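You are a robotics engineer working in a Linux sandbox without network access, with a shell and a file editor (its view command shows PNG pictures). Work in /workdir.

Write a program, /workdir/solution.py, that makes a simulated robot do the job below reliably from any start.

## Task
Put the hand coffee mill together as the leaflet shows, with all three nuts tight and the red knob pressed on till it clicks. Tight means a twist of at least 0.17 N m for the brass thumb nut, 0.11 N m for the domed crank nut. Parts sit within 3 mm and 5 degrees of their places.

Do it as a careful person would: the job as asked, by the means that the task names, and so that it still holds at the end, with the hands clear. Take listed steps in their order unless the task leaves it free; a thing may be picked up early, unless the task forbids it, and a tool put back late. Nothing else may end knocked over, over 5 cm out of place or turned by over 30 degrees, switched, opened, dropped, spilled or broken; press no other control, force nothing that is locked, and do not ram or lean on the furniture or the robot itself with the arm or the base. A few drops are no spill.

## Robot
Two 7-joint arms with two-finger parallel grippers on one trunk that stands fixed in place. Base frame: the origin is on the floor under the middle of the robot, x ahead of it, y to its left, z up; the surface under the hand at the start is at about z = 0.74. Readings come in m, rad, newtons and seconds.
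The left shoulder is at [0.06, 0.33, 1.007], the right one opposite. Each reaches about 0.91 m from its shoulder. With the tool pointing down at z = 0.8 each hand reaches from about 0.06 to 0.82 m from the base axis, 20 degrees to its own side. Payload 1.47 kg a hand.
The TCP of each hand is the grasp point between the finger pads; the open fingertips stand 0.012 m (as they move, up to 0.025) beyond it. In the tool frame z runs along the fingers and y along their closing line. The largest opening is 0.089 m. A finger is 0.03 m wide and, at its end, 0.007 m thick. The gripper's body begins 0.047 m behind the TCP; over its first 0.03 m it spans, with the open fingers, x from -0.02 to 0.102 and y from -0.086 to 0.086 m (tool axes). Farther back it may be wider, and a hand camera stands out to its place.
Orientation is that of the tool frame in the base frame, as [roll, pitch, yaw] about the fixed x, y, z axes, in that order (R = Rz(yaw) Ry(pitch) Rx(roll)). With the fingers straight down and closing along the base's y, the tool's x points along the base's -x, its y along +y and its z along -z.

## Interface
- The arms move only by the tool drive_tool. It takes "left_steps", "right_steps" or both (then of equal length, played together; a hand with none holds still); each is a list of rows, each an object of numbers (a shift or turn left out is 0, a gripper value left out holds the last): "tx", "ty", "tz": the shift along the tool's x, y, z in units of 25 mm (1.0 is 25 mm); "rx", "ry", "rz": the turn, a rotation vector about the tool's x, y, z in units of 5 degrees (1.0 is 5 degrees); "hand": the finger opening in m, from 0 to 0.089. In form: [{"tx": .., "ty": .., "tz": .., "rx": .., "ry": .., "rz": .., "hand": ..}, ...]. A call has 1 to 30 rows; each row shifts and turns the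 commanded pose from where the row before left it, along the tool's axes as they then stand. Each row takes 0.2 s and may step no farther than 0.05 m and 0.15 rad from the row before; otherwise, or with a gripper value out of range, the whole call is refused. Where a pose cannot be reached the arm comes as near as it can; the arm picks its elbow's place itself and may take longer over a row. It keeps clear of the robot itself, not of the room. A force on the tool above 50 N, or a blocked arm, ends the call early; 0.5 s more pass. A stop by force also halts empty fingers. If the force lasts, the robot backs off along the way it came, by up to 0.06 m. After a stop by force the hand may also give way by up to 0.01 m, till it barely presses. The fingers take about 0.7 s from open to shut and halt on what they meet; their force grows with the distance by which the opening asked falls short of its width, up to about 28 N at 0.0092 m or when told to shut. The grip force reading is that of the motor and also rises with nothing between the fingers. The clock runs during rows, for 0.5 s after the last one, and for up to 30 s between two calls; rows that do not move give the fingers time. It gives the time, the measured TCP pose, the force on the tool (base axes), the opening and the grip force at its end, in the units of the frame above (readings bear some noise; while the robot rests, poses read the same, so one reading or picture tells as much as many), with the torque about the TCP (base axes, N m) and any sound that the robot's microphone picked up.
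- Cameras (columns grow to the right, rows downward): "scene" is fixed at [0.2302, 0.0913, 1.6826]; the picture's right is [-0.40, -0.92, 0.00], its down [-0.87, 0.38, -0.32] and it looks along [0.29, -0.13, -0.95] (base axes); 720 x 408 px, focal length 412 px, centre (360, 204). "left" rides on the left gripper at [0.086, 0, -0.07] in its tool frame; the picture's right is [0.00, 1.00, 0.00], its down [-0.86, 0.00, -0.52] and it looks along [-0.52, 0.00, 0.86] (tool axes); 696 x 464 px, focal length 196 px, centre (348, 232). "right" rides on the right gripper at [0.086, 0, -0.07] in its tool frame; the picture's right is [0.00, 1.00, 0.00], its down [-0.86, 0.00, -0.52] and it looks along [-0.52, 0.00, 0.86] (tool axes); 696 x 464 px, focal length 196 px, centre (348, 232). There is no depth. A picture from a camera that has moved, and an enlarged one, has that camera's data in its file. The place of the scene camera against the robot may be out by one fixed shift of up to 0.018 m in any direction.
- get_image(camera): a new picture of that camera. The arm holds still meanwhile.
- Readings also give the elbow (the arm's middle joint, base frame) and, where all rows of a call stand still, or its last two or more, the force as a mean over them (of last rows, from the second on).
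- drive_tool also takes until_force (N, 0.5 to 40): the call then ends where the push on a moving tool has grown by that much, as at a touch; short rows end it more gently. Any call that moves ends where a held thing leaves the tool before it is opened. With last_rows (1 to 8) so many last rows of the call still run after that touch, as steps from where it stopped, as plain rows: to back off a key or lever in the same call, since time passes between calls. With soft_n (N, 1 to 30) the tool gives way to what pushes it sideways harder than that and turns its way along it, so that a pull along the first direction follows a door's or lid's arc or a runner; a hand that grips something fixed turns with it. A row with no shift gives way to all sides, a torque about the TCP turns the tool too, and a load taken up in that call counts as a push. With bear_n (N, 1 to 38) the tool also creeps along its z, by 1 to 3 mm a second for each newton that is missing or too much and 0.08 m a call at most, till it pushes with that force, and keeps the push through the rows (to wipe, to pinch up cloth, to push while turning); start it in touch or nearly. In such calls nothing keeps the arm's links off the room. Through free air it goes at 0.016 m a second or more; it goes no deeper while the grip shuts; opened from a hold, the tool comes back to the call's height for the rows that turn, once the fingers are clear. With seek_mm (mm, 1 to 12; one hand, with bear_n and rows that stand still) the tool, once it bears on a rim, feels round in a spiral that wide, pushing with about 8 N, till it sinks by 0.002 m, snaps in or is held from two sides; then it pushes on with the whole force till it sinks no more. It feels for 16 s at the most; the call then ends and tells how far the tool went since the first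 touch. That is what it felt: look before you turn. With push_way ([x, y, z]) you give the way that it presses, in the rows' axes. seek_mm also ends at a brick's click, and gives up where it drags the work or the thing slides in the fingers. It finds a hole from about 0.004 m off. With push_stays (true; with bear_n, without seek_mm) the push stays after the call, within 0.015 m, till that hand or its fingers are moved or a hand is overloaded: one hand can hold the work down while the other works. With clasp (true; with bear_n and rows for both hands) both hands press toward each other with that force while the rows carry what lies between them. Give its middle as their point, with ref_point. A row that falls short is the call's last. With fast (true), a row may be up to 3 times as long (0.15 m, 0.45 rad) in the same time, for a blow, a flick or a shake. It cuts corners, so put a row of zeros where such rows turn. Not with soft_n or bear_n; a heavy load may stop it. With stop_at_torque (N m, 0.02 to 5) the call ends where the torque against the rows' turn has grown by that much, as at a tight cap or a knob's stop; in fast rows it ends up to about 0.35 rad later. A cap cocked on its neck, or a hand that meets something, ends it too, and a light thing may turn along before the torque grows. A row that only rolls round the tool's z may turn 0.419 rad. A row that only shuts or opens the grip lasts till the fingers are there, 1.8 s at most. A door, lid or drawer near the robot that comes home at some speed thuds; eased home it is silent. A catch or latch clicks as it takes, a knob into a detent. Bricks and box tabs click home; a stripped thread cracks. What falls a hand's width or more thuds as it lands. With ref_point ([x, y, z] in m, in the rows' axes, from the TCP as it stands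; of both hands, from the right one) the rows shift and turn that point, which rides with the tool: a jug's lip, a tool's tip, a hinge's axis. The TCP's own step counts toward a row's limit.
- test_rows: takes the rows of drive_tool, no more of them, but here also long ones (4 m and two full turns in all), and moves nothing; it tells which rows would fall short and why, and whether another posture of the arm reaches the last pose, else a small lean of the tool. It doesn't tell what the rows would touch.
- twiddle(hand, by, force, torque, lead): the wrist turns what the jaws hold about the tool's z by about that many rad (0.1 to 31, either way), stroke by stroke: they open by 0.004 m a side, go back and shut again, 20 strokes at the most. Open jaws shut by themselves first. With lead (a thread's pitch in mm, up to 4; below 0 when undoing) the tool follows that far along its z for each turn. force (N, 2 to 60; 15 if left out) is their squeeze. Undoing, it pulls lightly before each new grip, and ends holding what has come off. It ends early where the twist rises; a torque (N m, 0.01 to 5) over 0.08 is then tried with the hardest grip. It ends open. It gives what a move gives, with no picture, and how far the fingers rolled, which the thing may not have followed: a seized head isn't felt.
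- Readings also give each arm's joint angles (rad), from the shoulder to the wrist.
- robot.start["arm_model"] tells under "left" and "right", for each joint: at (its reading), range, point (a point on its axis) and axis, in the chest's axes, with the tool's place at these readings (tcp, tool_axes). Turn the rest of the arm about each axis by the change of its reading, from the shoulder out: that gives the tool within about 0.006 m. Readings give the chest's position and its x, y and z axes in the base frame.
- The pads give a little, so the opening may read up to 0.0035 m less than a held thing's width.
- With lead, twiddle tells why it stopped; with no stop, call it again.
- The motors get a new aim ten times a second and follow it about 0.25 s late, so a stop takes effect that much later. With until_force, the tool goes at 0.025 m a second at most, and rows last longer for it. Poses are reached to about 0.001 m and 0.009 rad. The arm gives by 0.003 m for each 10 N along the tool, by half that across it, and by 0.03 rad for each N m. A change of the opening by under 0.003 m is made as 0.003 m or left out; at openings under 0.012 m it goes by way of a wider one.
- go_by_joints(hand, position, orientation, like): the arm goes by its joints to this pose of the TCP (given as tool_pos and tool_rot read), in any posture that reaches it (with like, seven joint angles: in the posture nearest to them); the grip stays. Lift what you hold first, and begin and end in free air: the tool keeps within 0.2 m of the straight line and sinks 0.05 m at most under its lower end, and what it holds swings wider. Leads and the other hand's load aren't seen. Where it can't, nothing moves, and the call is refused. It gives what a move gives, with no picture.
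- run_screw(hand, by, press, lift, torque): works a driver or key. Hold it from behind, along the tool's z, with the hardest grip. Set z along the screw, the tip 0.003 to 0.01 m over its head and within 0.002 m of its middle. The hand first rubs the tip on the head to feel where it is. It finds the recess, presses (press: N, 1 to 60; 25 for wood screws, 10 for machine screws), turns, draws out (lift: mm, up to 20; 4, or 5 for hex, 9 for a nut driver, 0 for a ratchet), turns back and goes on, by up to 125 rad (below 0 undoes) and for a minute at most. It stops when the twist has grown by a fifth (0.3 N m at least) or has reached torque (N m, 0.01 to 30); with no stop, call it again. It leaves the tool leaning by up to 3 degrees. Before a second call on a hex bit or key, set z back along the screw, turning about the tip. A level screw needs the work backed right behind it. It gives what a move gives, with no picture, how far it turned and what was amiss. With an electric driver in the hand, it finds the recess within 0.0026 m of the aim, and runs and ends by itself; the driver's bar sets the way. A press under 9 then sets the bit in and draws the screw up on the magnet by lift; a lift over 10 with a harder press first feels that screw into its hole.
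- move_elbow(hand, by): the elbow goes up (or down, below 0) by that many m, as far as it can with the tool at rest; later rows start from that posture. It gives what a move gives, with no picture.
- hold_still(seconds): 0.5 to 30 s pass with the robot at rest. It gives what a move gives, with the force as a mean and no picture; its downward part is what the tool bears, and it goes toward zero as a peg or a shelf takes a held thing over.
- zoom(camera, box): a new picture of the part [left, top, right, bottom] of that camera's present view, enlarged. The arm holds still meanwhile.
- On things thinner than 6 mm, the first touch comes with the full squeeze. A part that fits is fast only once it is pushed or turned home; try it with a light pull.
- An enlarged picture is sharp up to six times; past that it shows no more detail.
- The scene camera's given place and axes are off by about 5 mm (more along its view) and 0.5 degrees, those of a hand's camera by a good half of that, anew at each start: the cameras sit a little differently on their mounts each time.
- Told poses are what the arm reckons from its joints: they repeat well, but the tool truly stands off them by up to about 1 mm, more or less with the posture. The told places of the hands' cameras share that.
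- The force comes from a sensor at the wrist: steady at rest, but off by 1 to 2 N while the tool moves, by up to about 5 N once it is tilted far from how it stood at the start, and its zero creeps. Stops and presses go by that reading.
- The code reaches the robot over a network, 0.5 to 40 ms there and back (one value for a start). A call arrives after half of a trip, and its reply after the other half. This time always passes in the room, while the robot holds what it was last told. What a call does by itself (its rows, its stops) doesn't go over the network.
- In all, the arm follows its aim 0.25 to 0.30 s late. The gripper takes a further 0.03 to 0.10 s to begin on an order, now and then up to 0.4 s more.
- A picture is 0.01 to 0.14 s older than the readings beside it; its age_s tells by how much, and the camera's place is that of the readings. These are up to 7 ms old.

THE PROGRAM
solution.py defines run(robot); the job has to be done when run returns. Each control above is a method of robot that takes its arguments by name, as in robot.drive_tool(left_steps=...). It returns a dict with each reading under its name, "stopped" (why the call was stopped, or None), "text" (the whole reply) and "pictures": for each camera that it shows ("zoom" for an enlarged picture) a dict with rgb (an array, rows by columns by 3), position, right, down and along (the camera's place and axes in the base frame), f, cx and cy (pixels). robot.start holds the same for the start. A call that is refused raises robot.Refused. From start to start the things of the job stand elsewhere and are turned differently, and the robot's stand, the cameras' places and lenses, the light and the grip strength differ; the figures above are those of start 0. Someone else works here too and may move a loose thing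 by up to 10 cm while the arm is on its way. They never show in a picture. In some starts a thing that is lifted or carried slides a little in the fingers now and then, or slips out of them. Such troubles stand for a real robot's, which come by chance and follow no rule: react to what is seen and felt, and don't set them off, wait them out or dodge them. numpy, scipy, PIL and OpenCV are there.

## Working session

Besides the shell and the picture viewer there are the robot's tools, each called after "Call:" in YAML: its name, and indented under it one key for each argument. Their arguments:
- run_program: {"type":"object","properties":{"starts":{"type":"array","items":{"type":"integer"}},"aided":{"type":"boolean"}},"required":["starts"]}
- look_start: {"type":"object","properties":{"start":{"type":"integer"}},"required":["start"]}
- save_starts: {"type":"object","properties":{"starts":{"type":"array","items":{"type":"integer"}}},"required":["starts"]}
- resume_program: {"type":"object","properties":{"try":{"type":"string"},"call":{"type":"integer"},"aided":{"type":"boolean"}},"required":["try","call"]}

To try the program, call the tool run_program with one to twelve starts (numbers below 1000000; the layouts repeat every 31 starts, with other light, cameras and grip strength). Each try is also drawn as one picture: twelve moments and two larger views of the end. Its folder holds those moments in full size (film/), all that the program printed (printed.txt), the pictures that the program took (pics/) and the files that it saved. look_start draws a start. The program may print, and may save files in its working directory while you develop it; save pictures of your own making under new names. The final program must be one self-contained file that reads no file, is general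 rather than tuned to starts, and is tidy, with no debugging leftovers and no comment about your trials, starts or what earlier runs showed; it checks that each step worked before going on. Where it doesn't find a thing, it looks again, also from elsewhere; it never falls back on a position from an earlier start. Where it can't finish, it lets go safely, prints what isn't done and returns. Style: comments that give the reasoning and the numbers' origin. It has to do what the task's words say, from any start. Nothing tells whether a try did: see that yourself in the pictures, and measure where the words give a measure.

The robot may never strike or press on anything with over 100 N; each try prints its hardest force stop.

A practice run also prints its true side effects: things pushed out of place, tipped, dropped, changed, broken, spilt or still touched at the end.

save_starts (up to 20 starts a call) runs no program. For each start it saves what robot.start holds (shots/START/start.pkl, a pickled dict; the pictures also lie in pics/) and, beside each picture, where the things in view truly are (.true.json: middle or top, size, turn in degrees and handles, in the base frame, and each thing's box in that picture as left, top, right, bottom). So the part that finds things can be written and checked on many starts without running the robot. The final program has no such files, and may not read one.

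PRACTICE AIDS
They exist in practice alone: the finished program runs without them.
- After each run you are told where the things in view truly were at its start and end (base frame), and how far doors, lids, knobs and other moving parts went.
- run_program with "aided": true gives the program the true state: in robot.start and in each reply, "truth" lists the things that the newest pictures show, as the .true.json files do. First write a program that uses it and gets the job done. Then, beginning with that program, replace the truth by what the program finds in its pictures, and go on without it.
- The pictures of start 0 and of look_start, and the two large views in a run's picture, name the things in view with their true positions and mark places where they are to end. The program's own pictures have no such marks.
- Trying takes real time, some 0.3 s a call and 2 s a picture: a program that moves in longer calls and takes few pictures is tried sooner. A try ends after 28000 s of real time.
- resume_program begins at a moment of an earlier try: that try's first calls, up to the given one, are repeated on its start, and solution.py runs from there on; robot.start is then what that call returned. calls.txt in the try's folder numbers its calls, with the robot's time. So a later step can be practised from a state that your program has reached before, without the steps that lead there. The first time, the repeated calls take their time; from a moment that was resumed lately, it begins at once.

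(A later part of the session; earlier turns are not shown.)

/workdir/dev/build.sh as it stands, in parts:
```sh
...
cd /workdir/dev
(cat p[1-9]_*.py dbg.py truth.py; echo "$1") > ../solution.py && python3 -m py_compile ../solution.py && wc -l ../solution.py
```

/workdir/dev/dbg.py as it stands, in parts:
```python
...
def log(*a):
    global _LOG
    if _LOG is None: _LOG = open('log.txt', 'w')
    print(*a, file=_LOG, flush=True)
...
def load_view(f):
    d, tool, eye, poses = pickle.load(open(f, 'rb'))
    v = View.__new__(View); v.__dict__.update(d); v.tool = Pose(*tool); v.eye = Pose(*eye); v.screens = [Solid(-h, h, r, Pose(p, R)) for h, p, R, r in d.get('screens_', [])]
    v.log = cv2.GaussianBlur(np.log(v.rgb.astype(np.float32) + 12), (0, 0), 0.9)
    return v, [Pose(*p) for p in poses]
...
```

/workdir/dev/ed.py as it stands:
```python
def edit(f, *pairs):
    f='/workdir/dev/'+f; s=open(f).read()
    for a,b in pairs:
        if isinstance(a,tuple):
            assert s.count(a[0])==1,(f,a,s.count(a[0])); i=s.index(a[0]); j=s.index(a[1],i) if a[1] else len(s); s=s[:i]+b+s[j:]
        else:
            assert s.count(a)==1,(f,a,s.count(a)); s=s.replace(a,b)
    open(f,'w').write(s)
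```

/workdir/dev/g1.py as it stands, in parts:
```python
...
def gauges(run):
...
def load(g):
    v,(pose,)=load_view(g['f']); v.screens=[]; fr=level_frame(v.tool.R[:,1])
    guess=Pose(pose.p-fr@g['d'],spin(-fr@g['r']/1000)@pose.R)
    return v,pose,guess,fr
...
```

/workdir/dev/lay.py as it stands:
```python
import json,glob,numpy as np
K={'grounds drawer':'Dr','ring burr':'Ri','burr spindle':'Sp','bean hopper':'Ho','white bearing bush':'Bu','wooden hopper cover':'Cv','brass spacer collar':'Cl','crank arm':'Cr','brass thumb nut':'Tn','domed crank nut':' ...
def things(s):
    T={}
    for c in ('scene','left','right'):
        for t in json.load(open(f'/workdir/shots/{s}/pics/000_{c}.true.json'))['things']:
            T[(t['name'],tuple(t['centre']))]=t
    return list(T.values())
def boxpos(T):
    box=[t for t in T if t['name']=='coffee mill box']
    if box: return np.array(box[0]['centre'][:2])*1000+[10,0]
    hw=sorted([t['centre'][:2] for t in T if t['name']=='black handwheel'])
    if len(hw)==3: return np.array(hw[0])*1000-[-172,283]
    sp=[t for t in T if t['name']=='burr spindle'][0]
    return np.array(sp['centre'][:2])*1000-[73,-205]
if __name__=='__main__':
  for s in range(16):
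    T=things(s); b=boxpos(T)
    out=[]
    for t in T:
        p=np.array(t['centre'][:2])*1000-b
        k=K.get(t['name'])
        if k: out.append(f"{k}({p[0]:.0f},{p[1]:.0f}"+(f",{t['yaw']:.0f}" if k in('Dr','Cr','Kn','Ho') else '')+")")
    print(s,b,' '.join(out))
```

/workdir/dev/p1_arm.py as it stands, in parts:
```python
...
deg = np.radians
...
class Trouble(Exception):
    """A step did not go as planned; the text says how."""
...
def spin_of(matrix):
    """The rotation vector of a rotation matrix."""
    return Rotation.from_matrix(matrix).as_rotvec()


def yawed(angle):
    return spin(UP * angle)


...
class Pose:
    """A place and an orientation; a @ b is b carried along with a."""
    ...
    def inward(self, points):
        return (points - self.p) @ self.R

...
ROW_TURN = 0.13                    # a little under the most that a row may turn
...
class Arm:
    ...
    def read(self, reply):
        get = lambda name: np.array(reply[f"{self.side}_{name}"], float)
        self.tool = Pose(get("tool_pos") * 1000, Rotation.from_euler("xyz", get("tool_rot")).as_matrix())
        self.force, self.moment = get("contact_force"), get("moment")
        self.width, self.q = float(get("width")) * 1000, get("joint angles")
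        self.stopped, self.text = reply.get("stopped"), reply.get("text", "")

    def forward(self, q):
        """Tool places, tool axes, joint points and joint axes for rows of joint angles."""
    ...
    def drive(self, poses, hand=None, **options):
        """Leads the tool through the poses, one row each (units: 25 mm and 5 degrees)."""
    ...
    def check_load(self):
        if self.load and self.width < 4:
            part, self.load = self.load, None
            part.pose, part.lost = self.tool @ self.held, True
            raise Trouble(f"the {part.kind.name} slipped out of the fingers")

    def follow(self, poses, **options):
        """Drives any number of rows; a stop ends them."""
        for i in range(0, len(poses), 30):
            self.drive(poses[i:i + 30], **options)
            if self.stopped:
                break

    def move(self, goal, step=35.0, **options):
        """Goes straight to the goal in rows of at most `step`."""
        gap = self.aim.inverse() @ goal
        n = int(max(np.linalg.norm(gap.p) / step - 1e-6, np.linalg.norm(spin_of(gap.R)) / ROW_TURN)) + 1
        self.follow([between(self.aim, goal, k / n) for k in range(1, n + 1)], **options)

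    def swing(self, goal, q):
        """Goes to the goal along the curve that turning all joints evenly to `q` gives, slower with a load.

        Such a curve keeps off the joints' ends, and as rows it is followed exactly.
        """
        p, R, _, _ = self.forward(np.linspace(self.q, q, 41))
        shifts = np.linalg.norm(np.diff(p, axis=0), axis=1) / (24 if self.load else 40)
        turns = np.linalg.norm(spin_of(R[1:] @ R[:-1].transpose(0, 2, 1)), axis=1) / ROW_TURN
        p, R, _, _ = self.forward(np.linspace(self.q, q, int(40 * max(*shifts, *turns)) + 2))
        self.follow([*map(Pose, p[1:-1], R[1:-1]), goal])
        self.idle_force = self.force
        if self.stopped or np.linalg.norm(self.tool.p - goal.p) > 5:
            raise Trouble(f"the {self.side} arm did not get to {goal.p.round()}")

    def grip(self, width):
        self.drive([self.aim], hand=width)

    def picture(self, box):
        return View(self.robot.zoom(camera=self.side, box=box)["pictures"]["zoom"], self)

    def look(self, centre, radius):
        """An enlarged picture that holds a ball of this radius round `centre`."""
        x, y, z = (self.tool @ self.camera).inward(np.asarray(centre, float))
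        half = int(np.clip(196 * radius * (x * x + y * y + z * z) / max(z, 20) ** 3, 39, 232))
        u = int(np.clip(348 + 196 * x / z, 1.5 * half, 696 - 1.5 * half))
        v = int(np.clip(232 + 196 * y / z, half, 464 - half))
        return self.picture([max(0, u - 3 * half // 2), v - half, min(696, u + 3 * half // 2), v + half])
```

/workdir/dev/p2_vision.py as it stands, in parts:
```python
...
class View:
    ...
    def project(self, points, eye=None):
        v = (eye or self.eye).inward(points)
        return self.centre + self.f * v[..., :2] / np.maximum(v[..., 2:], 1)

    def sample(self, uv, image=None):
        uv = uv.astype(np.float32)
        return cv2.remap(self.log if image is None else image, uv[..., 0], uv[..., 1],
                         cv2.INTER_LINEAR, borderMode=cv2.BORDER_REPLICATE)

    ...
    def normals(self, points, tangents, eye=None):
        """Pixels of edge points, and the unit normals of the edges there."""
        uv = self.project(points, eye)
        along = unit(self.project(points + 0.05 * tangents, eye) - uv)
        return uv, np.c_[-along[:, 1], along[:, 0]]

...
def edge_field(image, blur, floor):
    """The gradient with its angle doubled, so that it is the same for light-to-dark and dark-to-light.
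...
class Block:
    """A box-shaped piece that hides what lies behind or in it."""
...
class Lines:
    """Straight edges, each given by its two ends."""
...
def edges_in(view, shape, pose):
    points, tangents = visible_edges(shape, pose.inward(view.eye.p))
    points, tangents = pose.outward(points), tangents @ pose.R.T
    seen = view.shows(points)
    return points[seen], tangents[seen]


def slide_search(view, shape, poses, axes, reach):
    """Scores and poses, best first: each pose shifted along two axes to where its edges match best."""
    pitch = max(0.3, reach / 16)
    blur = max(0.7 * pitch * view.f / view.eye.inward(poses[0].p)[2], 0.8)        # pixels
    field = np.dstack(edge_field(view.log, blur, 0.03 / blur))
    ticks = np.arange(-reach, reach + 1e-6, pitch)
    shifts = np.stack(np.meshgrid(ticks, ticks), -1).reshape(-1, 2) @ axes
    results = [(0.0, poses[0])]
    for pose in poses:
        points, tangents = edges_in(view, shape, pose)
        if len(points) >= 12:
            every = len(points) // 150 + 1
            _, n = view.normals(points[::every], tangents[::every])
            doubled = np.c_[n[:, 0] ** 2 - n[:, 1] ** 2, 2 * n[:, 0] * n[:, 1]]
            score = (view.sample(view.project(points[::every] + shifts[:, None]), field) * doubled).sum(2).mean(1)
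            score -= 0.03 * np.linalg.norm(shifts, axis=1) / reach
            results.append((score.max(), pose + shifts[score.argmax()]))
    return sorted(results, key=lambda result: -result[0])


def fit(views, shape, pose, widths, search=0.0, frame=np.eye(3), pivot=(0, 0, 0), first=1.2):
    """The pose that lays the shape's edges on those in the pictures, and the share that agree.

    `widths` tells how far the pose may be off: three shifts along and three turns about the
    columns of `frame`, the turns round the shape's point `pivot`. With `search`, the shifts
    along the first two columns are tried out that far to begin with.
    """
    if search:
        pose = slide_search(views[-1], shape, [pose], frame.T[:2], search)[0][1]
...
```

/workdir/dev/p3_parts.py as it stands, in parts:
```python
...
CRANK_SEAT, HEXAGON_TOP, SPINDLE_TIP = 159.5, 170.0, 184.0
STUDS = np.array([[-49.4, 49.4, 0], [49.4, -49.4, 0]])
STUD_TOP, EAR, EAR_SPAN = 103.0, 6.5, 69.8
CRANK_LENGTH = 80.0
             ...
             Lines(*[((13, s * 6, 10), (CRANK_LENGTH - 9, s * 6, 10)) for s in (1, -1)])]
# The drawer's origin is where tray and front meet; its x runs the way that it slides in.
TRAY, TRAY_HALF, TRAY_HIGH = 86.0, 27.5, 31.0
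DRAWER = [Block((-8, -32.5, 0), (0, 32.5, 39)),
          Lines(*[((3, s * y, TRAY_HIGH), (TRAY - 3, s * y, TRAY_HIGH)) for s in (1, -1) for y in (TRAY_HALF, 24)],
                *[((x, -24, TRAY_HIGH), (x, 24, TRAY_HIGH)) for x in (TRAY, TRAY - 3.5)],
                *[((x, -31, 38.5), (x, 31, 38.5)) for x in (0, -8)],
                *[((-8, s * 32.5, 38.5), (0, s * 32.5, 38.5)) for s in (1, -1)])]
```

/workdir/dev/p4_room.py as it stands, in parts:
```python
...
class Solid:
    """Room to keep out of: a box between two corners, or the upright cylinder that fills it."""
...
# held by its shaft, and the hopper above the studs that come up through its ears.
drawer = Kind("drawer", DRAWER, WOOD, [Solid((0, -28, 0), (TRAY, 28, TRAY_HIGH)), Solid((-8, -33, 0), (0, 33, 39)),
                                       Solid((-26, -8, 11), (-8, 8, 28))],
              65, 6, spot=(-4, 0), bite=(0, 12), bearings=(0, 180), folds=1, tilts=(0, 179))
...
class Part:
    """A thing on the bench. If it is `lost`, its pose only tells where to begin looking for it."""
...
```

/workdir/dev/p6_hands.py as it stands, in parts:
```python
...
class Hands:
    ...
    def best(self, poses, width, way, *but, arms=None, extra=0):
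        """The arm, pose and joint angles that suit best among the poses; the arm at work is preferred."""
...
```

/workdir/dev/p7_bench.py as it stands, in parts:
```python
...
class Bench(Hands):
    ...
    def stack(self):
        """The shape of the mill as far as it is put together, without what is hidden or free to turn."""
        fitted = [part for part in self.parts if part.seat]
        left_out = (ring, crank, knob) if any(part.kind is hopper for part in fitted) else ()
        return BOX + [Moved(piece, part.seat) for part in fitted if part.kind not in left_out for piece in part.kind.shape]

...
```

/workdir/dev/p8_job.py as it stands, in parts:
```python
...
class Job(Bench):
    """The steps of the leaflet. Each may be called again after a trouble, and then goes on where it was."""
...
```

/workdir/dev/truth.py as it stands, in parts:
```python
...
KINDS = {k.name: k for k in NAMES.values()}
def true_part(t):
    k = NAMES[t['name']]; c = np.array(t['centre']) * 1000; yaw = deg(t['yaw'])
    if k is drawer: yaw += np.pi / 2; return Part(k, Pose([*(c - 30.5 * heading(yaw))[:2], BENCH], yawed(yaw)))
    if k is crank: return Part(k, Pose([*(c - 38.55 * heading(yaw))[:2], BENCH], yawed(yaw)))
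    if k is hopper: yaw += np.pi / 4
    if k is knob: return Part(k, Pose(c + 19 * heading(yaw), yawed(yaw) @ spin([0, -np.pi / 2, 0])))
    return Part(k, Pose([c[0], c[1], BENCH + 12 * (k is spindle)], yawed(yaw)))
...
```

```bash
cd /workdir/dev && mkdir -p old/v041 && cp p*.py old/v041/ && cat > /tmp/e1.py <<'EOF'
from ed import edit
edit('p1_arm.py',
(("    def follow(self, poses", "    def move(self"), '''    def follow(self, poses, **options):
        """Drives any number of rows; a stop ends them, and so does a row that falls short."""
        for i in range(0, len(poses), 30):
            self.drive(poses[i:i + 30], **options)
            if self.stopped or np.linalg.norm(self.aim.p - poses[i:i + 30][-1].p) > 9:
                break

'''),
(("    def swing(self, goal, q)", "    def grip(self"), '''    def swing(self, goal, q):
        """Goes to the goal by turning all joints evenly to `q`, which keeps them off their ends.

        go_by_joints does just that, but it takes another posture if the curve is wide or sinks, or
        if the hand ends level. Then the curve is driven as rows, and the elbow, which sags in rows, is raised.
        """
        p, R, _, _ = self.forward(np.linspace(self.q, q, 41))
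        plain = (goal.R[2, 2] < -0.25 and p[:, 2].min() > min(p[0, 2], p[-1, 2]) - 40
                 and np.linalg.norm(p - np.linspace(p[0], p[-1], 41), axis=1).max() < 180)
        if plain:
            try:
                self.read(self.robot.go_by_joints(hand=self.side, position=(goal.p / 1000).tolist(), like=q.tolist(),
                                                  orientation=Rotation.from_matrix(goal.R).as_euler("xyz").tolist()))
                self.aim = self.tool if self.stopped else goal
                log("BAD POSTURE", q, self.q) if np.abs(q - self.q)[[1, 3, 5]].max() > 0.2 and not self.stopped else 0  # DEV
                self.check_load()
            except self.robot.Refused:
                plain = False
        if not plain:
            shifts = np.linalg.norm(np.diff(p, axis=0), axis=1) / (24 if self.load else 36)
            turns = np.linalg.norm(spin_of(R[1:] @ R[:-1].transpose(0, 2, 1)), axis=1) / ROW_TURN
            p, R, _, _ = self.forward(np.linspace(self.q, q, int(40 * max(*shifts, *turns)) + 2))
            self.follow([*map(Pose, p[1:-1], R[1:-1]), goal])
            if not self.stopped and abs(self.q[2] - q[2]) > 0.15:
                self.read(self.robot.move_elbow(hand=self.side, by=0.2))
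        self.idle_force = self.force
        if self.stopped or np.linalg.norm(self.tool.p - goal.p) > 5:
            raise Trouble(f"the {self.side} arm did not get to {goal.p.round()}")

'''))
edit('p3_parts.py',
("STUDS = np.array([[-49.4, 49.4, 0], [49.4, -49.4, 0]])", "STUDS = np.array([[-49.1, 49.1, 0], [49.1, -49.1, 0]])"),
("103.0, 6.5, 69.8", "103.0, 6.5, 69.45"),
(("# The drawer's origin", None), '''# The drawer's origin is where tray and front meet; its x runs the way that it slides in.
TRAY = 88.0
DRAWER = [Block((-8, -32.4, 0), (0, 32.4, 38)), Block((0, -28, 0), (TRAY, 28, 5)),
          *[Block((x, -28, 0), (x + 4, 28, 33)) for x in (0, TRAY - 4)],
          *[Block((0, y, 0), (TRAY, y + 4, 33)) for y in (-28, 24)],
          Lines(*[((4, s * y, z), (TRAY - 3, s * y, z)) for s in (1, -1) for y, z in ((28, 32.8), (24, 32.8), (24, 5), (28, 0))],
                *[((x, -24, z), (x, 24, z)) for x, z in ((TRAY, 32.8), (TRAY - 4, 32.8), (TRAY - 4, 5), (TRAY, 0))],
                *[((x, -31, z), (x, 31, z)) for x, z in ((0, 38), (-8, 38), (-8, 0))],
                *[((-8, s * 32.4, z), (0, s * 32.4, z)) for s in (1, -1) for z in (0, 38)])]
'''))
edit('p4_room.py',
("[Solid((0, -28, 0), (TRAY, 28, TRAY_HIGH)), Solid((-8, -33, 0), (0, 33, 39)),\n                                       Solid((-26, -8, 11), (-8, 8, 28))]",
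 "[Solid((0, -28, 0), (TRAY, 28, 33)), Solid((-8, -33, 0), (0, 33, 38)),\n                                       Solid((-24, -8, 11), (-8, 8, 28))]"))
edit('truth.py', ("30.5 * heading", "32.5 * heading"))
EOF
python3 /tmp/e1.py; grep -n "TRAY_H" *.py | head; grep -n "^mill\|^mill?\|T coffee" ../runs/041_start38/log.txt | cut -c1-140 | head -50; ls ../runs/041_start38 | head -40
```

```text
p3_parts.py:49:TRAY, TRAY_HALF, TRAY_HIGH = 86.0, 27.5, 31.0
p3_parts.py:51:          Lines(*[((3, s * y, TRAY_HIGH), (TRAY - 3, s * y, TRAY_HIGH)) for s in (1, -1) for y in (TRAY_HALF, 24)],
p3_parts.py:52:                *[((x, -24, TRAY_HIGH), (x, 24, TRAY_HIGH)) for x in (TRAY, TRAY - 3.5)],
p4_room.py:159:drawer = Kind("drawer", DRAWER, WOOD, [Solid((0, -28, 0), (TRAY, 28, TRAY_HIGH)), Solid((-8, -33, 0), (0, 33, 39)),
16:   T coffee mill box [ 710. -135.  791.] -90.0 [150. 166. 103.]
21:mill? [ 720.2  -134.24  740.  ] 0.1 match 0.68 sup 0.70
101:mill [ 719.08 -134.96  740.  ] [-0.09 -0.05 -0.  ] -0.0 sup 0.71
165:mill [ 719.35 -134.56  740.  ] [ 0.27  0.4  -0.  ] -0.0 sup 0.74
185:mill [ 719.27 -134.53  740.  ] [-0.08  0.03  0.  ] -0.1 sup 0.79
214:mill [ 719.67 -134.49  740.  ] [0.4  0.04 0.  ] 0.1 sup 0.61
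241:mill? [ 717.37 -135.14  740.  ] 2.9 match 0.49 sup 0.46
264:mill [ 718.57 -135.2   740.  ] [ 1.2  -0.06 -0.  ] 2.6 sup 0.52
354:mill? [ 718.58 -135.55  740.  ] 0.0 match 0.49 sup 0.59
372:mill [ 718.96 -134.49  740.  ] [ 0.38  1.05 -0.  ] 0.1 sup 0.59
406:mill [ 719.3  -135.41  740.  ] [ 0.34 -0.92  0.  ] -0.0 sup 0.49
492:mill [ 718.79 -133.38  740.  ] [0.09 0.79 0.  ] -0.2 sup 0.51
560:   T coffee mill box [ 708. -136.  791.] -91.0 [150. 166. 103.]
604:mill? [ 716.92 -135.1   740.  ] -1.3 match 0.44 sup 0.52
622:mill [ 717.51 -136.14  740.  ] [ 0.59 -1.05 -0.  ] -1.4 sup 0.51
656:mill [ 717.46 -136.12  740.  ] [-0.05  0.02 -0.  ] -1.5 sup 0.53
685:mill [ 717.48 -136.21  740.  ] [ 0.02 -0.09 -0.  ] -1.4 sup 0.61
716:mill [ 716.99 -135.33  740.  ] [-0.48  0.88 -0.  ] -1.4 sup 0.57
744:mill [ 717.69 -136.14  740.  ] [ 0.7  -0.81 -0.  ] -1.3 sup 0.54
889:mill [ 717.59 -136.47  740.  ] [-1.26  1.26 -0.  ] -1.3 sup 0.55
949:mill [ 717.57 -136.45  740.  ] [-0.01  0.03 -0.  ] -1.5 sup 0.52
calls.txt
film
film.png
log.txt
ov
pics
printed.txt
solution.py
state_0.pkl
state_104.pkl
state_123.pkl
state_144.pkl
state_162.pkl
state_228.pkl
state_249.pkl
state_320.pkl
state_40.pkl
state_401.pkl
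state_422.pkl
state_441.pkl
state_461.pkl
state_480.pkl
state_501.pkl
state_613.pkl
state_649.pkl
state_94.pklTraceback (most recent call last):
  File "/tmp/e1.py", line 1, in <module>
    from ed import edit
ModuleNotFoundError: No module named 'ed'
```

```bash
cd /workdir/dev && PYTHONPATH=/workdir/dev python3 /tmp/e1.py; grep -n "TRAY_H" *.py | head; cat > m1.py <<'EOF'
# mill fits of run 041, offline: old result against a yaw search
exec(open('/workdir/dev/off.py').read())
import re
def nums(s): return np.array([float(x) for x in s.split()])
def mills(run):
    for d in sorted(glob.glob(f'/workdir/runs/{run}_start*')):
        pics=sorted(glob.glob(d+'/ov/*_mill.pkl')); k=0; T=None; st=None
        for l in open(d+'/log.txt'):
            m=re.match(r'\s+T coffee mill box \[(.*?)\] (\S+)',l)
            if m: T=(nums(m[1]),float(m[2]))
            m=re.match(r'== .* call (\d+)',l)
            if m: st=d+f'/state_{m[1]}.pkl'
            if l.startswith('mill'):
                yield d[-2:],pics[k],st,T,l.startswith('mill?'); k+=1
def stack_of(st,f):
    d=pickle.load(open(st,'rb')); job=Job.__new__(Job); job.parts=[]
    for name,pose,seat,lost in d['parts']:
        job.parts.append(Part(KINDS[name],Pose(*pose),lost)); job.parts[-1].seat=seat and Pose(*seat)
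    return job.stack(),d['step']
if __name__=='__main__':
  for s,f,st,T,first in mills('041'):
    if s not in sys.argv[1:]: continue
    v,(p,)=load_view(f); sh,step=stack_of(st,f); t=time.time()
    out=[]
    for off in (0,3):
        p0=p@Pose([2,-1,0],yawed(deg(off)))
        poses=[p0@Pose([0,0,0],yawed(a)) for a in deg([0,-1.5,1.5,-3,3,-4.5,4.5])]
        q=slide_search(v,sh,poses,np.eye(3)[:2],6)[0][1]
        q,sup=fit([v],sh,q,[3,3,0,0,0,0.02]); out+=[(q.p-p.p)[:2],'%.1f %.2f'%(np.degrees(q.yaw),sup)]
    print(s,step,'F' if first else ' ','T',T[1]+90,'old %.1f'%np.degrees(p.yaw),*out,'%.1fs'%(time.time()-t))
EOF
python3 m1.py 38 46 40
```

```text
38 0 F T 0.0 old 0.1 [ 0.03 -0.  ] 0.0 0.71 [ 0.03 -0.  ] 0.0 0.71 0.4s
38 1   T 0.0 old -0.0 [ 0.1  -0.03] -0.1 0.81 [ 0.1  -0.03] -0.1 0.81 0.4s
38 2   T 0.0 old -0.0 [-0.05  0.01] -0.1 0.74 [-0.05  0.01] -0.1 0.74 0.5s
38 3   T 0.0 old -0.1 [-0.05  0.02] -0.0 0.87 [-0.05  0.02] -0.0 0.87 1.1s
38 4   T 0.0 old 0.1 [-0.05  0.01] 0.1 0.61 [-0.05  0.01] 0.1 0.61 1.6s
38 5 F T 0.0 old 2.9 [0.08 0.07] 0.1 0.55 [0.01 0.05] 3.0 0.45 2.1s
38 5   T 0.0 old 2.6 [0.01 0.01] 0.8 0.58 [0.01 0.01] 0.8 0.58 2.7s
38 5 F T 0.0 old 0.0 [ 0.09 -0.01] -0.1 0.59 [ 0.09 -0.01] -0.1 0.59 1.9s
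38 5   T 0.0 old 0.1 [0.01 0.02] -0.0 0.62 [0.01 0.02] -0.0 0.62 2.6s
38 6   T 0.0 old -0.0 [-0.05  0.  ] -0.1 0.55 [-0.05  0.  ] -0.1 0.55 2.9s
38 7   T 0.0 old -0.2 [-0.05  0.01] -0.6 0.45 [-0.05  0.01] -0.6 0.45 3.7s
38 8 F T -1.0 old -1.3 [ 0.05 -0.03] -1.3 0.54 [ 0.05 -0.03] -1.3 0.54 3.6s
38 8   T -1.0 old -1.4 [-0.04  0.01] -1.4 0.51 [-0.04  0.01] -1.4 0.51 3.5s
38 9   T -1.0 old -1.5 [0.   0.02] -1.6 0.52 [0.   0.02] -1.6 0.52 4.1s
38 10   T -1.0 old -1.4 [-0.    0.01] -1.4 0.62 [-0.    0.01] -1.4 0.62 4.8s
38 11   T -1.0 old -1.4 [0.01 0.  ] -1.4 0.58 [0.01 0.  ] -1.4 0.58 5.6s
38 12   T -1.0 old -1.3 [ 0.02 -0.  ] -1.3 0.55 [ 0.02 -0.  ] -1.3 0.55 5.1s
38 13   T -1.0 old -1.3 [-0.03  0.01] -1.4 0.54 [-0.03  0.01] -1.4 0.54 5.7s
38 14   T -1.0 old -1.5 [ 0.07 -0.06] -1.5 0.50 [ 0.07 -0.06] -1.5 0.50 7.4s
40 0 F T 0.0 old 0.4 [-0.05 -0.  ] 0.3 0.63 [-0.05 -0.  ] 0.3 0.63 0.4s
40 1   T 0.0 old -0.0 [ 0.02 -0.01] -0.1 0.85 [ 0.02 -0.01] -0.1 0.85 0.4s
40 2   T 0.0 old 0.1 [-0.08  0.  ] 0.1 0.84 [-0.08  0.  ] 0.1 0.84 0.4s
40 3   T 0.0 old 0.0 [-0.  0.] 0.0 0.88 [-0.  0.] 0.0 0.88 1.3s
40 4 F T 0.0 old 0.2 [-0.03  0.06] 0.1 0.61 [-0.03  0.06] 0.1 0.61 1.6s
40 4   T 0.0 old 0.2 [-0.05 -0.01] 0.1 0.43 [-0.05 -0.01] 0.1 0.43 1.6s
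40 5 F T 0.0 old 0.1 [0.11 0.07] 0.0 0.57 [0.11 0.07] 0.0 0.57 1.9s
40 5 F T 0.0 old 0.3 [0.1  0.08] 0.1 0.50 [0.1  0.08] 0.1 0.50 1.9s
40 5   T 0.0 old 0.5 [ 0.03 -0.02] 0.5 0.51 [ 0.03 -0.02] 0.5 0.51 2.2s
40 6   T 0.0 old 0.4 [-0.04  0.03] 0.3 0.57 [-0.04  0.03] 0.3 0.57 2.9s
40 7   T 0.0 old 0.6 [ 0.01 -0.  ] 0.7 0.45 [ 0.01 -0.  ] 0.7 0.45 3.8s
40 8 F T 0.0 old -0.6 [0.02 0.01] -0.7 0.57 [0.02 0.01] -0.7 0.57 3.8s
40 8   T 0.0 old -0.8 [ 0.02 -0.  ] -0.8 0.53 [ 0.02 -0.  ] -0.8 0.53 4.1s
40 9   T 0.0 old -0.7 [-0.03  0.04] -0.7 0.56 [-0.03  0.04] -0.7 0.56 4.8s
40 10   T 0.0 old -0.6 [-0.01  0.03] -0.6 0.47 [-0.01  0.03] -0.6 0.47 4.7s
40 11   T 0.0 old -1.0 [0. 0.] -1.0 0.69 [0. 0.] -1.0 0.69 6.4s
40 12   T 0.0 old -0.7 [-0.01 -0.  ] -0.7 0.47 [-0.01 -0.  ] -0.7 0.47 5.6s
40 13   T 0.0 old -0.5 [-0.02 -0.01] -0.5 0.58 [-0.02 -0.01] -0.5 0.58 5.9s
40 14   T 0.0 old -0.8 [ 0.01 -0.04] -0.8 0.57 [ 0.01 -0.04] -0.8 0.57 5.7s
40 14   T 0.0 old -0.7 [ 0.01 -0.06] -0.7 0.52 [ 0.01 -0.06] -0.7 0.52 5.8s
46 0 F T 0.0 old 0.2 [ 0.05 -0.08] 0.2 0.44 [ 0.05 -0.08] 0.2 0.44 0.4s
46 1   T 0.0 old -0.5 [-0.12  0.45] -0.3 0.82 [-0.12  0.45] -0.3 0.82 0.3s
46 2   T 0.0 old -0.1 [-0.06  0.04] -0.1 0.92 [-0.06  0.04] -0.1 0.92 0.4s
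46 3   T 0.0 old -0.0 [ 0.03 -0.01] -0.1 0.80 [ 0.03 -0.01] -0.1 0.80 1.0s
46 4   T 0.0 old -0.1 [-0.    0.03] -0.0 0.63 [-0.    0.03] -0.0 0.63 1.8s
46 5 F T 0.0 old -0.2 [0.06 0.03] -0.2 0.56 [0.06 0.03] -0.2 0.56 1.8s
46 5   T 0.0 old -0.1 [ 0.02 -0.01] -0.2 0.63 [ 0.02 -0.01] -0.2 0.63 2.1s
46 6   T 0.0 old 0.2 [-0.02  0.02] 0.1 0.63 [-0.02  0.02] 0.1 0.63 2.9s
46 7   T 0.0 old -0.2 [ 0.02 -0.02] -0.3 0.62 [ 0.02 -0.02] -0.3 0.62 3.5s
46 8   T -2.0 old -0.8 [-0.06 -0.14] -2.2 0.58 [-0.06 -0.14] -2.2 0.58 4.1s
46 9   T -2.0 old -2.1 [ 0.01 -0.04] -2.2 0.60 [ 0.01 -0.04] -2.2 0.60 4.0s
46 10   T -2.0 old -2.4 [0.   0.06] -2.5 0.57 [0.   0.06] -2.5 0.57 4.7s
46 11   T -2.0 old -2.1 [-0.1  0.1] -2.1 0.62 [-0.1  0.1] -2.1 0.62 5.4s
46 11 F T -2.0 old -2.4 [-0.02  0.05] -2.4 0.56 [-0.02  0.05] -2.4 0.56 5.7s
46 11 F T -2.0 old -2.3 [-0.04  0.17] -2.3 0.47 [-0.04  0.17] -2.3 0.47 5.8s
46 11 F T -2.0 old -3.6 [0.77 1.07] -2.3 0.46 [0.77 1.07] -2.3 0.46 5.6s
46 11 F T -2.0 old -5.0 [2.01 2.4 ] -2.3 0.51 [2.01 2.4 ] -2.3 0.51 5.5s
```

```bash
cd /workdir/dev && cat > /tmp/e2.py <<'EOF'
from ed import edit
edit('p2_vision.py',
(("def slide_search(", "def fit("), '''def matcher(view, pose, pitch):
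    """A function that tells how well edge points match the picture, for each of their shifts; `pitch` is its grain."""
    blur = max(0.7 * pitch * view.f / view.eye.inward(pose.p)[2], 0.8)            # pixels
    field = np.dstack(edge_field(view.log, blur, 0.03 / blur))

    def match(points, tangents, shifts):
        _, n = view.normals(points, tangents)
        doubled = np.c_[n[:, 0] ** 2 - n[:, 1] ** 2, 2 * n[:, 0] * n[:, 1]]
        return (view.sample(view.project(points + shifts[:, None]), field) * doubled).sum(2).mean(1)
    return match


def slide_search(view, shape, poses, axes, reach):
    """Scores and poses, best first: each pose shifted along two axes to where its edges match best."""
    pitch = max(0.3, reach / 16)
    match, ticks = matcher(view, poses[0], pitch), np.arange(-reach, reach + 1e-6, pitch)
    shifts = np.stack(np.meshgrid(ticks, ticks), -1).reshape(-1, 2) @ axes
    results = [(0.0, poses[0])]
    for pose in poses:
        points, tangents = edges_in(view, shape, pose)
        if len(points) >= 12:
            every = len(points) // 150 + 1
            score = match(points[::every], tangents[::every], shifts) - 0.03 * np.linalg.norm(shifts, axis=1) / reach
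            results.append((score.max(), pose + shifts[score.argmax()]))
    return sorted(results, key=lambda result: -result[0])


def turn_search(view, shape, pose, reach):
    """The pose turned about the upright, by up to `reach`, to where its edges match best."""
    match, (points, tangents) = matcher(view, pose, 0.5), edges_in(view, shape, pose)
    score = lambda R: match((points - pose.p) @ R.T + pose.p, tangents @ R.T, np.zeros((1, 3)))[0]
    return Pose(pose.p, max(map(yawed, np.arange(-reach, reach, 0.006)), key=score) @ pose.R) if len(points) else pose


'''))
EOF
PYTHONPATH=. python3 /tmp/e2.py; cat > m2.py <<'EOF'
exec(open('/workdir/dev/m1.py').read().split("if __name__")[0])
for s,f,st,T,first in mills('041'):
    if s not in sys.argv[1:]: continue
    v,(p,)=load_view(f); sh,step=stack_of(st,f); t=time.time()
    out=[]
    for off in (-4,4):
        p0=Pose(p.p+[2,-1,0],yawed(deg(T[1]+90+off)))
        q=slide_search(v,sh,[p0@Pose([0,0,0],yawed(a)) for a in deg([0,-3,3])],np.eye(3)[:2],6)[0][1]
        q=turn_search(v,sh,q,deg(8))
        q,sup=fit([v],sh,q,[3,3,0,0,0,0.02]); out+=[(q.p-p.p)[:2],'%.1f %.2f'%(np.degrees(q.yaw),sup)]
    print(s,step,'F' if first else ' ','T',T[1]+90,'old %.1f'%np.degrees(p.yaw),*out,'%.1fs'%(time.time()-t))
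EOF
python3 m2.py 38 46 33 31 | awk '{print}' | cut -c1-110; grep "^== " ../runs/041_start38/log.txt | tail -2
```

```text
31 0 F T 0.0 old 0.5 [ 0.07 -0.15] 0.5 0.55 [ 0.06 -0.15] 0.5 0.54 0.3s
31 1   T 0.0 old 0.0 [-0.03 -0.  ] -0.1 0.73 [-0.02  0.  ] -0.0 0.73 0.3s
31 2   T 0.0 old 0.2 [-0.02  0.02] 0.1 0.75 [-0.    0.02] 0.1 0.75 0.3s
31 3   T 0.0 old 0.0 [-0.    0.01] 0.0 0.64 [0. 0.] 0.1 0.66 0.9s
31 4   T 0.0 old 0.2 [-0.08  0.01] 0.2 0.57 [-0.07  0.01] 0.2 0.58 1.3s
31 4 F T 0.0 old 0.2 [ 0.06 -0.02] 0.1 0.48 [ 0.04 -0.  ] 0.1 0.47 1.1s
31 4   T 0.0 old -0.1 [ 0. -0.] -0.1 0.54 [ 0. -0.] -0.1 0.54 1.3s
31 5   T 0.0 old -0.1 [-0.01 -0.01] -0.1 0.57 [-0.06 -0.03] -0.1 0.55 1.7s
31 6   T 0.0 old -0.5 [-0.03 -0.1 ] -0.4 0.47 [-0.06 -0.12] -0.1 0.53 2.3s
31 6 F T 0.0 old 0.1 [-0.03  0.01] 0.1 0.52 [-0.03  0.02] 0.1 0.52 2.2s
31 7   T 0.0 old -0.3 [-0.01  0.05] -0.6 0.45 [-0.05  0.02] -0.4 0.45 2.7s
31 8   T -1.0 old -1.3 [-0.3   0.04] -1.9 0.48 [-0.39  0.03] -1.8 0.49 2.8s
31 9   T -1.0 old -1.3 [-0.   -0.01] -1.4 0.46 [ 0.06 -0.04] -1.5 0.47 3.3s
31 10 F T -1.0 old -1.4 [-0.05  0.04] -1.2 0.48 [0.05 0.05] -1.3 0.48 3.8s
31 10   T -1.0 old -1.1 [0.02 0.  ] -1.1 0.54 [-0.02 -0.  ] -1.1 0.56 4.0s
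31 11   T -1.0 old -1.4 [-0.7 -0.2] -1.8 0.47 [-0.71 -0.2 ] -1.8 0.47 4.5s
31 12   T -1.0 old -1.3 [0.05 0.01] -1.3 0.42 [0.32 0.24] -0.4 0.42 4.4s
31 13   T -1.0 old -1.0 [-0.06 -0.01] -1.1 0.54 [-0.04 -0.  ] -1.0 0.54 4.4s
31 14   T -1.0 old -1.0 [-0.3  -0.07] -1.3 0.47 [-0.07  0.08] -1.0 0.50 4.5s
31 14   T -1.0 old -1.1 [0.01 0.17] -1.6 0.50 [-0.03 -0.08] -1.1 0.52 4.5s
33 0 F T 0.0 old 0.3 [-0.03 -0.  ] 0.3 0.79 [-0.02 -0.  ] 0.3 0.79 0.3s
33 1   T 0.0 old 0.0 [-0.  0.] -0.0 0.90 [-0.  0.] -0.0 0.91 0.3s
33 2   T 0.0 old 0.2 [-0.03  0.02] 0.1 0.85 [-0.03  0.02] 0.1 0.87 0.3s
33 3   T 0.0 old 0.1 [-0.72 -0.53] -0.6 0.42 [ 0.01 -0.03] 0.1 0.82 0.9s
33 4   T 0.0 old 0.1 [0.08 0.  ] 0.0 0.56 [0.08 0.  ] 0.0 0.55 1.4s
33 5 F T 0.0 old 0.4 [-0.09  0.01] 0.3 0.64 [-0.08  0.01] 0.2 0.64 2.0s
33 5 F T 0.0 old 0.4 [ 0.02 -0.02] 0.2 0.66 [ 0.01 -0.02] 0.3 0.65 1.5s
33 5   T 0.0 old 0.4 [0.05 0.01] 0.3 0.66 [0.05 0.01] 0.3 0.67 1.6s
33 6   T 0.0 old 0.2 [-0.07  0.03] 0.1 0.78 [-0.05  0.04] 0.2 0.77 2.7s
33 7   T 1.0 old 1.4 [ 0.03 -0.03] 1.3 0.57 [ 0.03 -0.03] 1.3 0.57 3.2s
33 8   T 1.0 old 0.4 [0.01 0.01] 0.3 0.61 [0.01 0.01] 0.3 0.61 4.5s
33 9   T 1.0 old 0.5 [ 0. -0.] 0.5 0.58 [-0.   -0.01] 0.6 0.58 4.8s
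33 10   T 1.0 old 0.6 [ 0. -0.] 0.6 0.61 [-0.03 -0.01] 0.6 0.61 5.1s
33 11   T 1.0 old 0.2 [-0.02 -0.  ] 0.1 0.60 [-0.02  0.01] 0.1 0.61 5.0s
33 12   T 1.0 old 0.4 [ 0.02 -0.03] 0.4 0.53 [-0.07 -0.06] 0.5 0.53 4.5s
33 13   T 1.0 old 0.3 [ 0.01 -0.01] 0.3 0.66 [-0.03 -0.01] 0.2 0.65 4.9s
33 14   T 1.0 old 0.1 [-0.02  0.  ] 0.1 0.58 [-0.04 -0.02] 0.1 0.58 5.5s
38 0 F T 0.0 old 0.1 [ 0.03 -0.  ] 0.0 0.71 [ 0.02 -0.  ] 0.0 0.70 0.3s
38 1   T 0.0 old -0.0 [ 0.09 -0.03] -0.1 0.80 [ 0.1  -0.03] -0.1 0.80 0.3s
38 2   T 0.0 old -0.0 [-0.05  0.01] -0.1 0.73 [-0.05  0.01] -0.1 0.74 0.3s
38 3   T 0.0 old -0.1 [-0.05  0.02] -0.0 0.87 [-0.05  0.02] -0.0 0.87 0.9s
38 4   T 0.0 old 0.1 [-0.03  0.01] 0.1 0.58 [-0.03  0.01] 0.1 0.60 1.4s
38 5 F T 0.0 old 2.9 [0.07 0.06] 0.1 0.55 [0.07 0.07] 0.1 0.55 1.6s
38 5   T 0.0 old 2.6 [0.01 0.03] 0.7 0.55 [0.01 0.03] 0.7 0.57 1.6s
38 5 F T 0.0 old 0.0 [ 0.08 -0.03] -0.1 0.58 [ 0.09 -0.01] -0.1 0.59 1.5s
38 5   T 0.0 old 0.1 [0.01 0.02] 0.0 0.61 [0.01 0.02] 0.0 0.62 1.7s
38 6   T 0.0 old -0.0 [-0.03 -0.03] -0.2 0.54 [-0.04  0.02] -0.1 0.55 2.2s
38 7   T 0.0 old -0.2 [-0.03  0.02] -0.4 0.46 [-0.04  0.02] -0.7 0.50 2.6s
38 8 F T -1.0 old -1.3 [ 0.05 -0.02] -1.3 0.54 [ 0.05 -0.03] -1.3 0.54 2.9s
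38 8   T -1.0 old -1.4 [-0.03  0.02] -1.4 0.51 [0.03 0.03] -1.4 0.49 2.6s
38 9   T -1.0 old -1.5 [-0.02 -0.02] -1.5 0.52 [0.02 0.03] -1.6 0.52 3.2s
38 10   T -1.0 old -1.4 [-0.    0.01] -1.4 0.61 [-0.    0.01] -1.5 0.61 3.6s
38 11   T -1.0 old -1.4 [0.01 0.01] -1.4 0.58 [0.01 0.01] -1.4 0.58 4.7s
38 12   T -1.0 old -1.3 [-0.01 -0.01] -1.3 0.53 [ 0.08 -0.02] -1.3 0.56 4.2s
38 13   T -1.0 old -1.3 [-0.05  0.02] -1.4 0.53 [ 0.12 -0.01] -1.3 0.54 4.5s
38 14   T -1.0 old -1.5 [ 0.11 -0.16] -1.5 0.49 [0.25 0.06] -1.4 0.49 4.4s
46 0 F T 0.0 old 0.2 [ 0.03 -0.09] -0.0 0.44 [ 0.06 -0.12] -0.2 0.47 0.3s
46 1   T 0.0 old -0.5 [-0.12  0.44] -0.3 0.82 [1.06 1.59] 1.0 0.67 0.3s
46 2   T 0.0 old -0.1 [-0.06  0.04] -0.1 0.92 [-0.06  0.04] -0.1 0.92 0.3s
46 3   T 0.0 old -0.0 [ 0.03 -0.01] -0.1 0.80 [ 0.04 -0.01] -0.0 0.80 0.8s
46 4   T 0.0 old -0.1 [-0.    0.03] -0.0 0.64 [-0.    0.03] -0.0 0.63 1.2s
46 5 F T 0.0 old -0.2 [0.04 0.05] -0.2 0.56 [0.06 0.  ] -0.2 0.56 1.4s
46 5   T 0.0 old -0.1 [0.01 0.01] -0.2 0.63 [0.01 0.01] -0.2 0.63 1.5s
46 6   T 0.0 old 0.2 [-0.02  0.02] 0.1 0.65 [-0.02  0.02] 0.1 0.63 2.1s
46 7   T 0.0 old -0.2 [ 0.02 -0.02] -0.3 0.64 [ 0.02 -0.02] -0.3 0.61 2.6s
46 8   T -2.0 old -0.8 [-0.05 -0.09] -2.2 0.58 [-0.06 -0.11] -2.2 0.58 3.0s
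46 9   T -2.0 old -2.1 [ 0.01 -0.04] -2.2 0.59 [ 0.01 -0.05] -2.2 0.58 3.4s
46 10   T -2.0 old -2.4 [ 0.02 -0.01] -2.4 0.57 [-0.02 -0.08] -2.4 0.56 4.0s
46 11   T -2.0 old -2.1 [-0.1  0.1] -2.1 0.64 [-0.1   0.11] -2.1 0.63 4.4s
46 11 F T -2.0 old -2.4 [-0.03  0.04] -2.4 0.56 [-0.02  0.03] -2.4 0.55 4.3s
46 11 F T -2.0 old -2.3 [-0.09  0.27] -2.3 0.49 [0.04 0.13] -2.2 0.48 4.4s
46 11 F T -2.0 old -3.6 [0.79 1.1 ] -2.3 0.46 [0.93 0.88] -2.3 0.47 4.5s
46 11 F T -2.0 old -5.0 [1.99 2.39] -2.3 0.52 [2.17 2.34] -2.3 0.50 5.3s
== press the knob on call 613 clock 1158.1 real 2507 cpu 138
== turn the crank to its place call 649 clock 1226.4 real 2659 cpu 147
```

```bash
cd /workdir/dev && cat > g2.py <<'EOF'
exec(open('/workdir/dev/g1.py').read().split("if __name__")[0])
import collections
res=collections.defaultdict(list)
for g in gauges('041'):
    if g['nth'] or g['slid']: continue
    k=g['kind']; n=int(os.path.basename(g['f'])[:3]); d=os.path.dirname(g['f'])
    f=glob.glob(f'{d}/{n-1:03d}_look.pkl')
    if not f: continue
    v0,(p0,)=load_view(f[0]); v,pose,guess,fr=load(g)
    pivot=np.array([*k.spot,k.floor+6]); w=[2,0.4,1.2,0.005,0.035,0.04*(k.folds<=2)]
    a,s0=fit([v0],k.shape,p0,w,frame=fr,pivot=pivot); b,s1=fit([v],k.shape,guess,w,frame=fr,pivot=pivot)
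    t=lambda x,y:(spin_of(x.R@y.R.T)@fr*1000)[1]
    res[k.name].append((t(a,p0),t(b,guess),((a.p-p0.p)@fr)[2],((b.p-guess.p)@fr)[2],((b.p-guess.p)@fr)[0],s0,s1))
for k,r in res.items():
    r=np.array(r); print(k); print('  tip before',r[:,0].round(),'after',r[:,1].round()); print('  dz before',r[:,2].round(1),'after',r[:,3].round(1),'dx',r[:,4].round(1)); print('  sup',r[:,5].round(2),r[:,6].round(2))
EOF
python3 g2.py
```

```text
drawer
  tip before [-2. -2.  8. -2. -0.] after [-2. -8. -3. -5. -3.]
  dz before [ 0.3 -0.1 -0.7 -1.5 -0.1] after [ 0.2  0.3 -0.5 -1.8 -0.3] dx [-0.1 -0.3 -0.   0.4  0.9]
  sup [0.66 0.74 0.66 0.58 0.65] [0.69 0.63 0.68 0.64 0.82]
ring burr
  tip before [ -1.  -7.   8.  -7.  -1. -16. -15.  -8. -11.] after [-17.  -3. -14.  -2. -11. -14.  -7.  -5.   1.]
  dz before [-0.4 -0.8 -0.3 -0.7  1.  -0.6 -0.8 -0.4 -0.3] after [-0.3 -1.2 -0.4 -0.1  0.3 -0.2 -0.3  0.3 -0.2] dx [0.2 0.9 0.3 0.3 0.4 0.5 0.3 0.2 0. ]
  sup [0.75 0.68 0.74 0.76 0.7  0.87 0.79 0.77 0.82] [0.81 0.71 0.82 0.75 0.75 0.86 0.66 0.8  0.77]
spindle
  tip before [ 6.  4.  6. -1.  1.  6.  1.  7.] after [-3.  3. -2.  8. 15. 11.  8. -3.]
  dz before [ 0.1  0.4 -0.4  0.4  0.4  0.1  0.8  0.3] after [ 0.9  0.6  0.7  0.4  0.1  0.7  1.4 -0.1] dx [-0.6 -0.2  0.  -0.8 -1.5 -1.4 -1.3 -0.7]
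  sup [0.58 0.59 0.58 0.58 0.65 0.65 0.6  0.7 ] [0.48 0.53 0.47 0.53 0.58 0.51 0.53 0.55]
hopper
  tip before [ 10.   6.  -3.  -3. -15.] after [ -2.   7. -20.  -0. -11.]
  dz before [-0.1 -0.1 -0.6  0.5 -1.1] after [-0.1  0.1 -0.9  0.9 -1.1] dx [ 0.1 -0.7  1.3 -0.7  0.8]
  sup [0.75 0.76 0.7  0.8  0.77] [0.75 0.8  0.72 0.74 0.78]
thumb nut
  tip before [-10. -11.  -5. -17.  -3. -57. -13.  -5. -11. -15. -12. -16.] after [-27. -64. -20. -13. -48. -13. -15. -15. -49. -16. -14. -14.]
  dz before [-0.3 -0.5 -0.4 -0.7 -0.7 -1.  -0.5 -0.9 -0.3  0.2 -0.   0.2] after [-0.3 -1.1 -0.3 -0.4 -0.9 -0.6 -0.4 -0.4 -1.2  0.3  0.3 -0.1] dx [ 0.4  1.   0.3  0.8  1.2  0.6  0.5  0.2  1.2  0.6 -0.   0.6]
  sup [0.83 0.8  0.83 0.76 0.88 0.79 0.78 0.89 0.83 0.91 0.9  0.87] [0.85 0.77 0.82 0.79 0.73 0.83 0.83 0.78 0.8  0.86 0.9  0.82]
bush
  tip before [ -6.  -7. -16.   6. -12.  -6. -12.  -5.] after [ -8. -12. -11.  -2. -15. -14. -13.  -7.]
  dz before [ 0.4 -0.2 -0.2  0.6 -0.6 -0.3 -0.2 -0.1] after [ 0.2 -0.4 -0.2  0.2 -0.6 -0.2 -0.3 -0. ] dx [-0.1  0.3  0.2 -0.3  0.4 -0.1 -0.   0.2]
  sup [0.91 0.92 0.89 0.96 0.88 0.96 0.93 0.96] [0.88 0.86 0.9  0.9  0.81 0.91 0.9  0.95]
cover
  tip before [ 7.  3.  1. 10.  7.] after [-11.  -1.  -2.   4.  -1.]
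  dz before [ 0.5 -0.3  0.1  0.2 -0.7] after [ 0.1 -0.3 -0.1 -0.  -0.7] dx [ 0.3  0.  -0.2 -0.  -0.1]
  sup [0.93 0.9  0.85 0.89 0.83] [0.9  0.84 0.81 0.9  0.84]
collar
  tip before [-55. -17.   1. -21. -14.] after [-60. -34. -31.  12. -15.]
  dz before [ 0.7 -1.  -0.6 -0.8 -0.2] after [ 0.3 -1.1 -1.9 -0.5 -0.2] dx [ 0.   0.4 -0.1  0.2  0.5]
  sup [0.78 0.72 0.6  0.65 0.75] [0.65 0.71 0.58 0.55 0.68]
crank
  tip before [12. 53. 13. 23. 30. 13. 42. 16.] after [17. -6. 19. 25. 25. 17. -7. 23.]
  dz before [ 0.7 -1.1  0.3 -0.4 -0.2  0.5 -1.6  0.5] after [ 0.6 -0.9 -0.3 -0.3 -1.3  0.6 -1.5  0.3] dx [-0.   0.2 -0.1 -0.4  0.3  0.   0.5 -0.2]
  sup [0.65 0.71 0.73 0.65 0.72 0.68 0.71 0.78] [0.75 0.83 0.78 0.67 0.8  0.76 0.78 0.74]
domed nut
  tip before [ 1. -3. -3. -5.  1.] after [ -1. -24.  -2. -11. -21.]
  dz before [0.7 0.9 0.6 0.7 0.8] after [0.6 0.9 0.4 0.3 0.7] dx [-0.6  0.5 -0.3  0.2 -0. ]
  sup [0.77 0.8  0.83 0.77 0.84] [0.8  0.8  0.85 0.78 0.83]
knob
  tip before [  2.   8.  -2.   4. -12.   1.] after [ -1.   7.  -0.   1. -21.  -3.]
  dz before [-0.2 -0.1 -0.5 -0.2 -0.9 -0.4] after [-0.3 -0.1 -0.3 -0.3  0.3 -0.2] dx [1.  0.7 1.  0.2 1.3 0.8]
  sup [0.87 0.82 0.75 0.93 0.72 0.88] [0.81 0.76 0.81 0.9  0.73 0.86]
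```

```bash
cd /workdir && grep -h "^look" runs/041_start*/log.txt runs/040_start*/log.txt 2>/dev/null | sed -E 's/ +/ /g; s/\[ /[/g; s/ \]/]/g' | python3 -c "
import sys,re,collections,numpy as np
d=collections.defaultdict(list)
for l in sys.stdin:
    m=re.match(r'look (.*?) \[(.*?)\] \[(.*?)\] (\S+) sup (\S+) colour (\S+)',l)
    s=np.array([float(x) for x in m[3].split()]); d[m[1]].append((float(m[5]),float(m[6]),np.abs(s).max()))
for k,v in d.items():
    v=sorted(v); print(k,len(v),'lowest:',' '.join('%.2f/%.2f/%.0f'%x for x in v[:7]),'| median %.2f'%v[len(v)//2][0],'| big shifts',' '.join('%.2f/%.0f'%(x[0],x[2]) for x in v if x[2]>4))
"
```

```text
drawer 24 lowest: 0.28/0.97/1 0.30/0.69/10 0.31/0.93/1 0.32/0.89/0 0.34/0.78/10 0.35/0.85/1 0.36/0.81/1 | median 0.46 | big shifts 0.30/10 0.34/10 0.67/8
ring burr 18 lowest: 0.60/0.82/0 0.68/0.90/1 0.68/0.91/0 0.69/0.69/1 0.69/0.92/0 0.69/0.99/1 0.71/0.75/2 | median 0.72 | big shifts 
spindle 20 lowest: 0.36/0.29/10 0.40/0.95/2 0.45/0.73/9 0.46/0.90/1 0.51/0.65/1 0.51/0.84/3 0.53/0.73/1 | median 0.54 | big shifts 0.36/10 0.45/9
hopper 29 lowest: 0.09/0.00/10 0.11/0.00/7 0.31/0.81/1 0.33/0.61/2 0.61/0.70/0 0.61/0.72/1 0.64/0.59/1 | median 0.70 | big shifts 0.09/10 0.11/7
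thumb nut 27 lowest: 0.49/0.96/3 0.54/0.54/3 0.65/0.92/2 0.69/0.94/0 0.72/0.67/0 0.72/0.94/2 0.73/0.94/4 | median 0.80 | big shifts 
bush 16 lowest: 0.80/0.55/0 0.90/0.43/0 0.91/0.49/0 0.92/0.50/0 0.92/0.55/1 0.92/0.58/0 0.92/0.83/0 | median 0.95 | big shifts 
cover 10 lowest: 0.64/0.95/1 0.82/0.98/1 0.83/0.97/0 0.85/0.95/0 0.86/0.97/0 0.87/0.78/1 0.90/0.93/0 | median 0.87 | big shifts 
collar 12 lowest: 0.59/0.64/1 0.60/0.96/2 0.61/0.85/0 0.61/0.86/1 0.62/0.85/2 0.64/0.91/0 0.64/0.96/1 | median 0.64 | big shifts 
crank 20 lowest: 0.47/1.00/1 0.49/0.86/4 0.56/0.88/1 0.57/0.00/0 0.57/0.98/1 0.61/0.98/2 0.63/0.00/0 | median 0.64 | big shifts 
domed nut 10 lowest: 0.70/0.91/2 0.71/0.94/2 0.71/0.96/0 0.73/0.85/0 0.73/0.90/2 0.73/0.93/0 0.74/0.74/0 | median 0.73 | big shifts 
knob 12 lowest: 0.48/0.47/1 0.62/0.38/0 0.71/0.94/2 0.72/0.94/1 0.78/0.58/3 0.80/0.38/0 0.82/0.02/0 | median 0.82 | big shifts 
```

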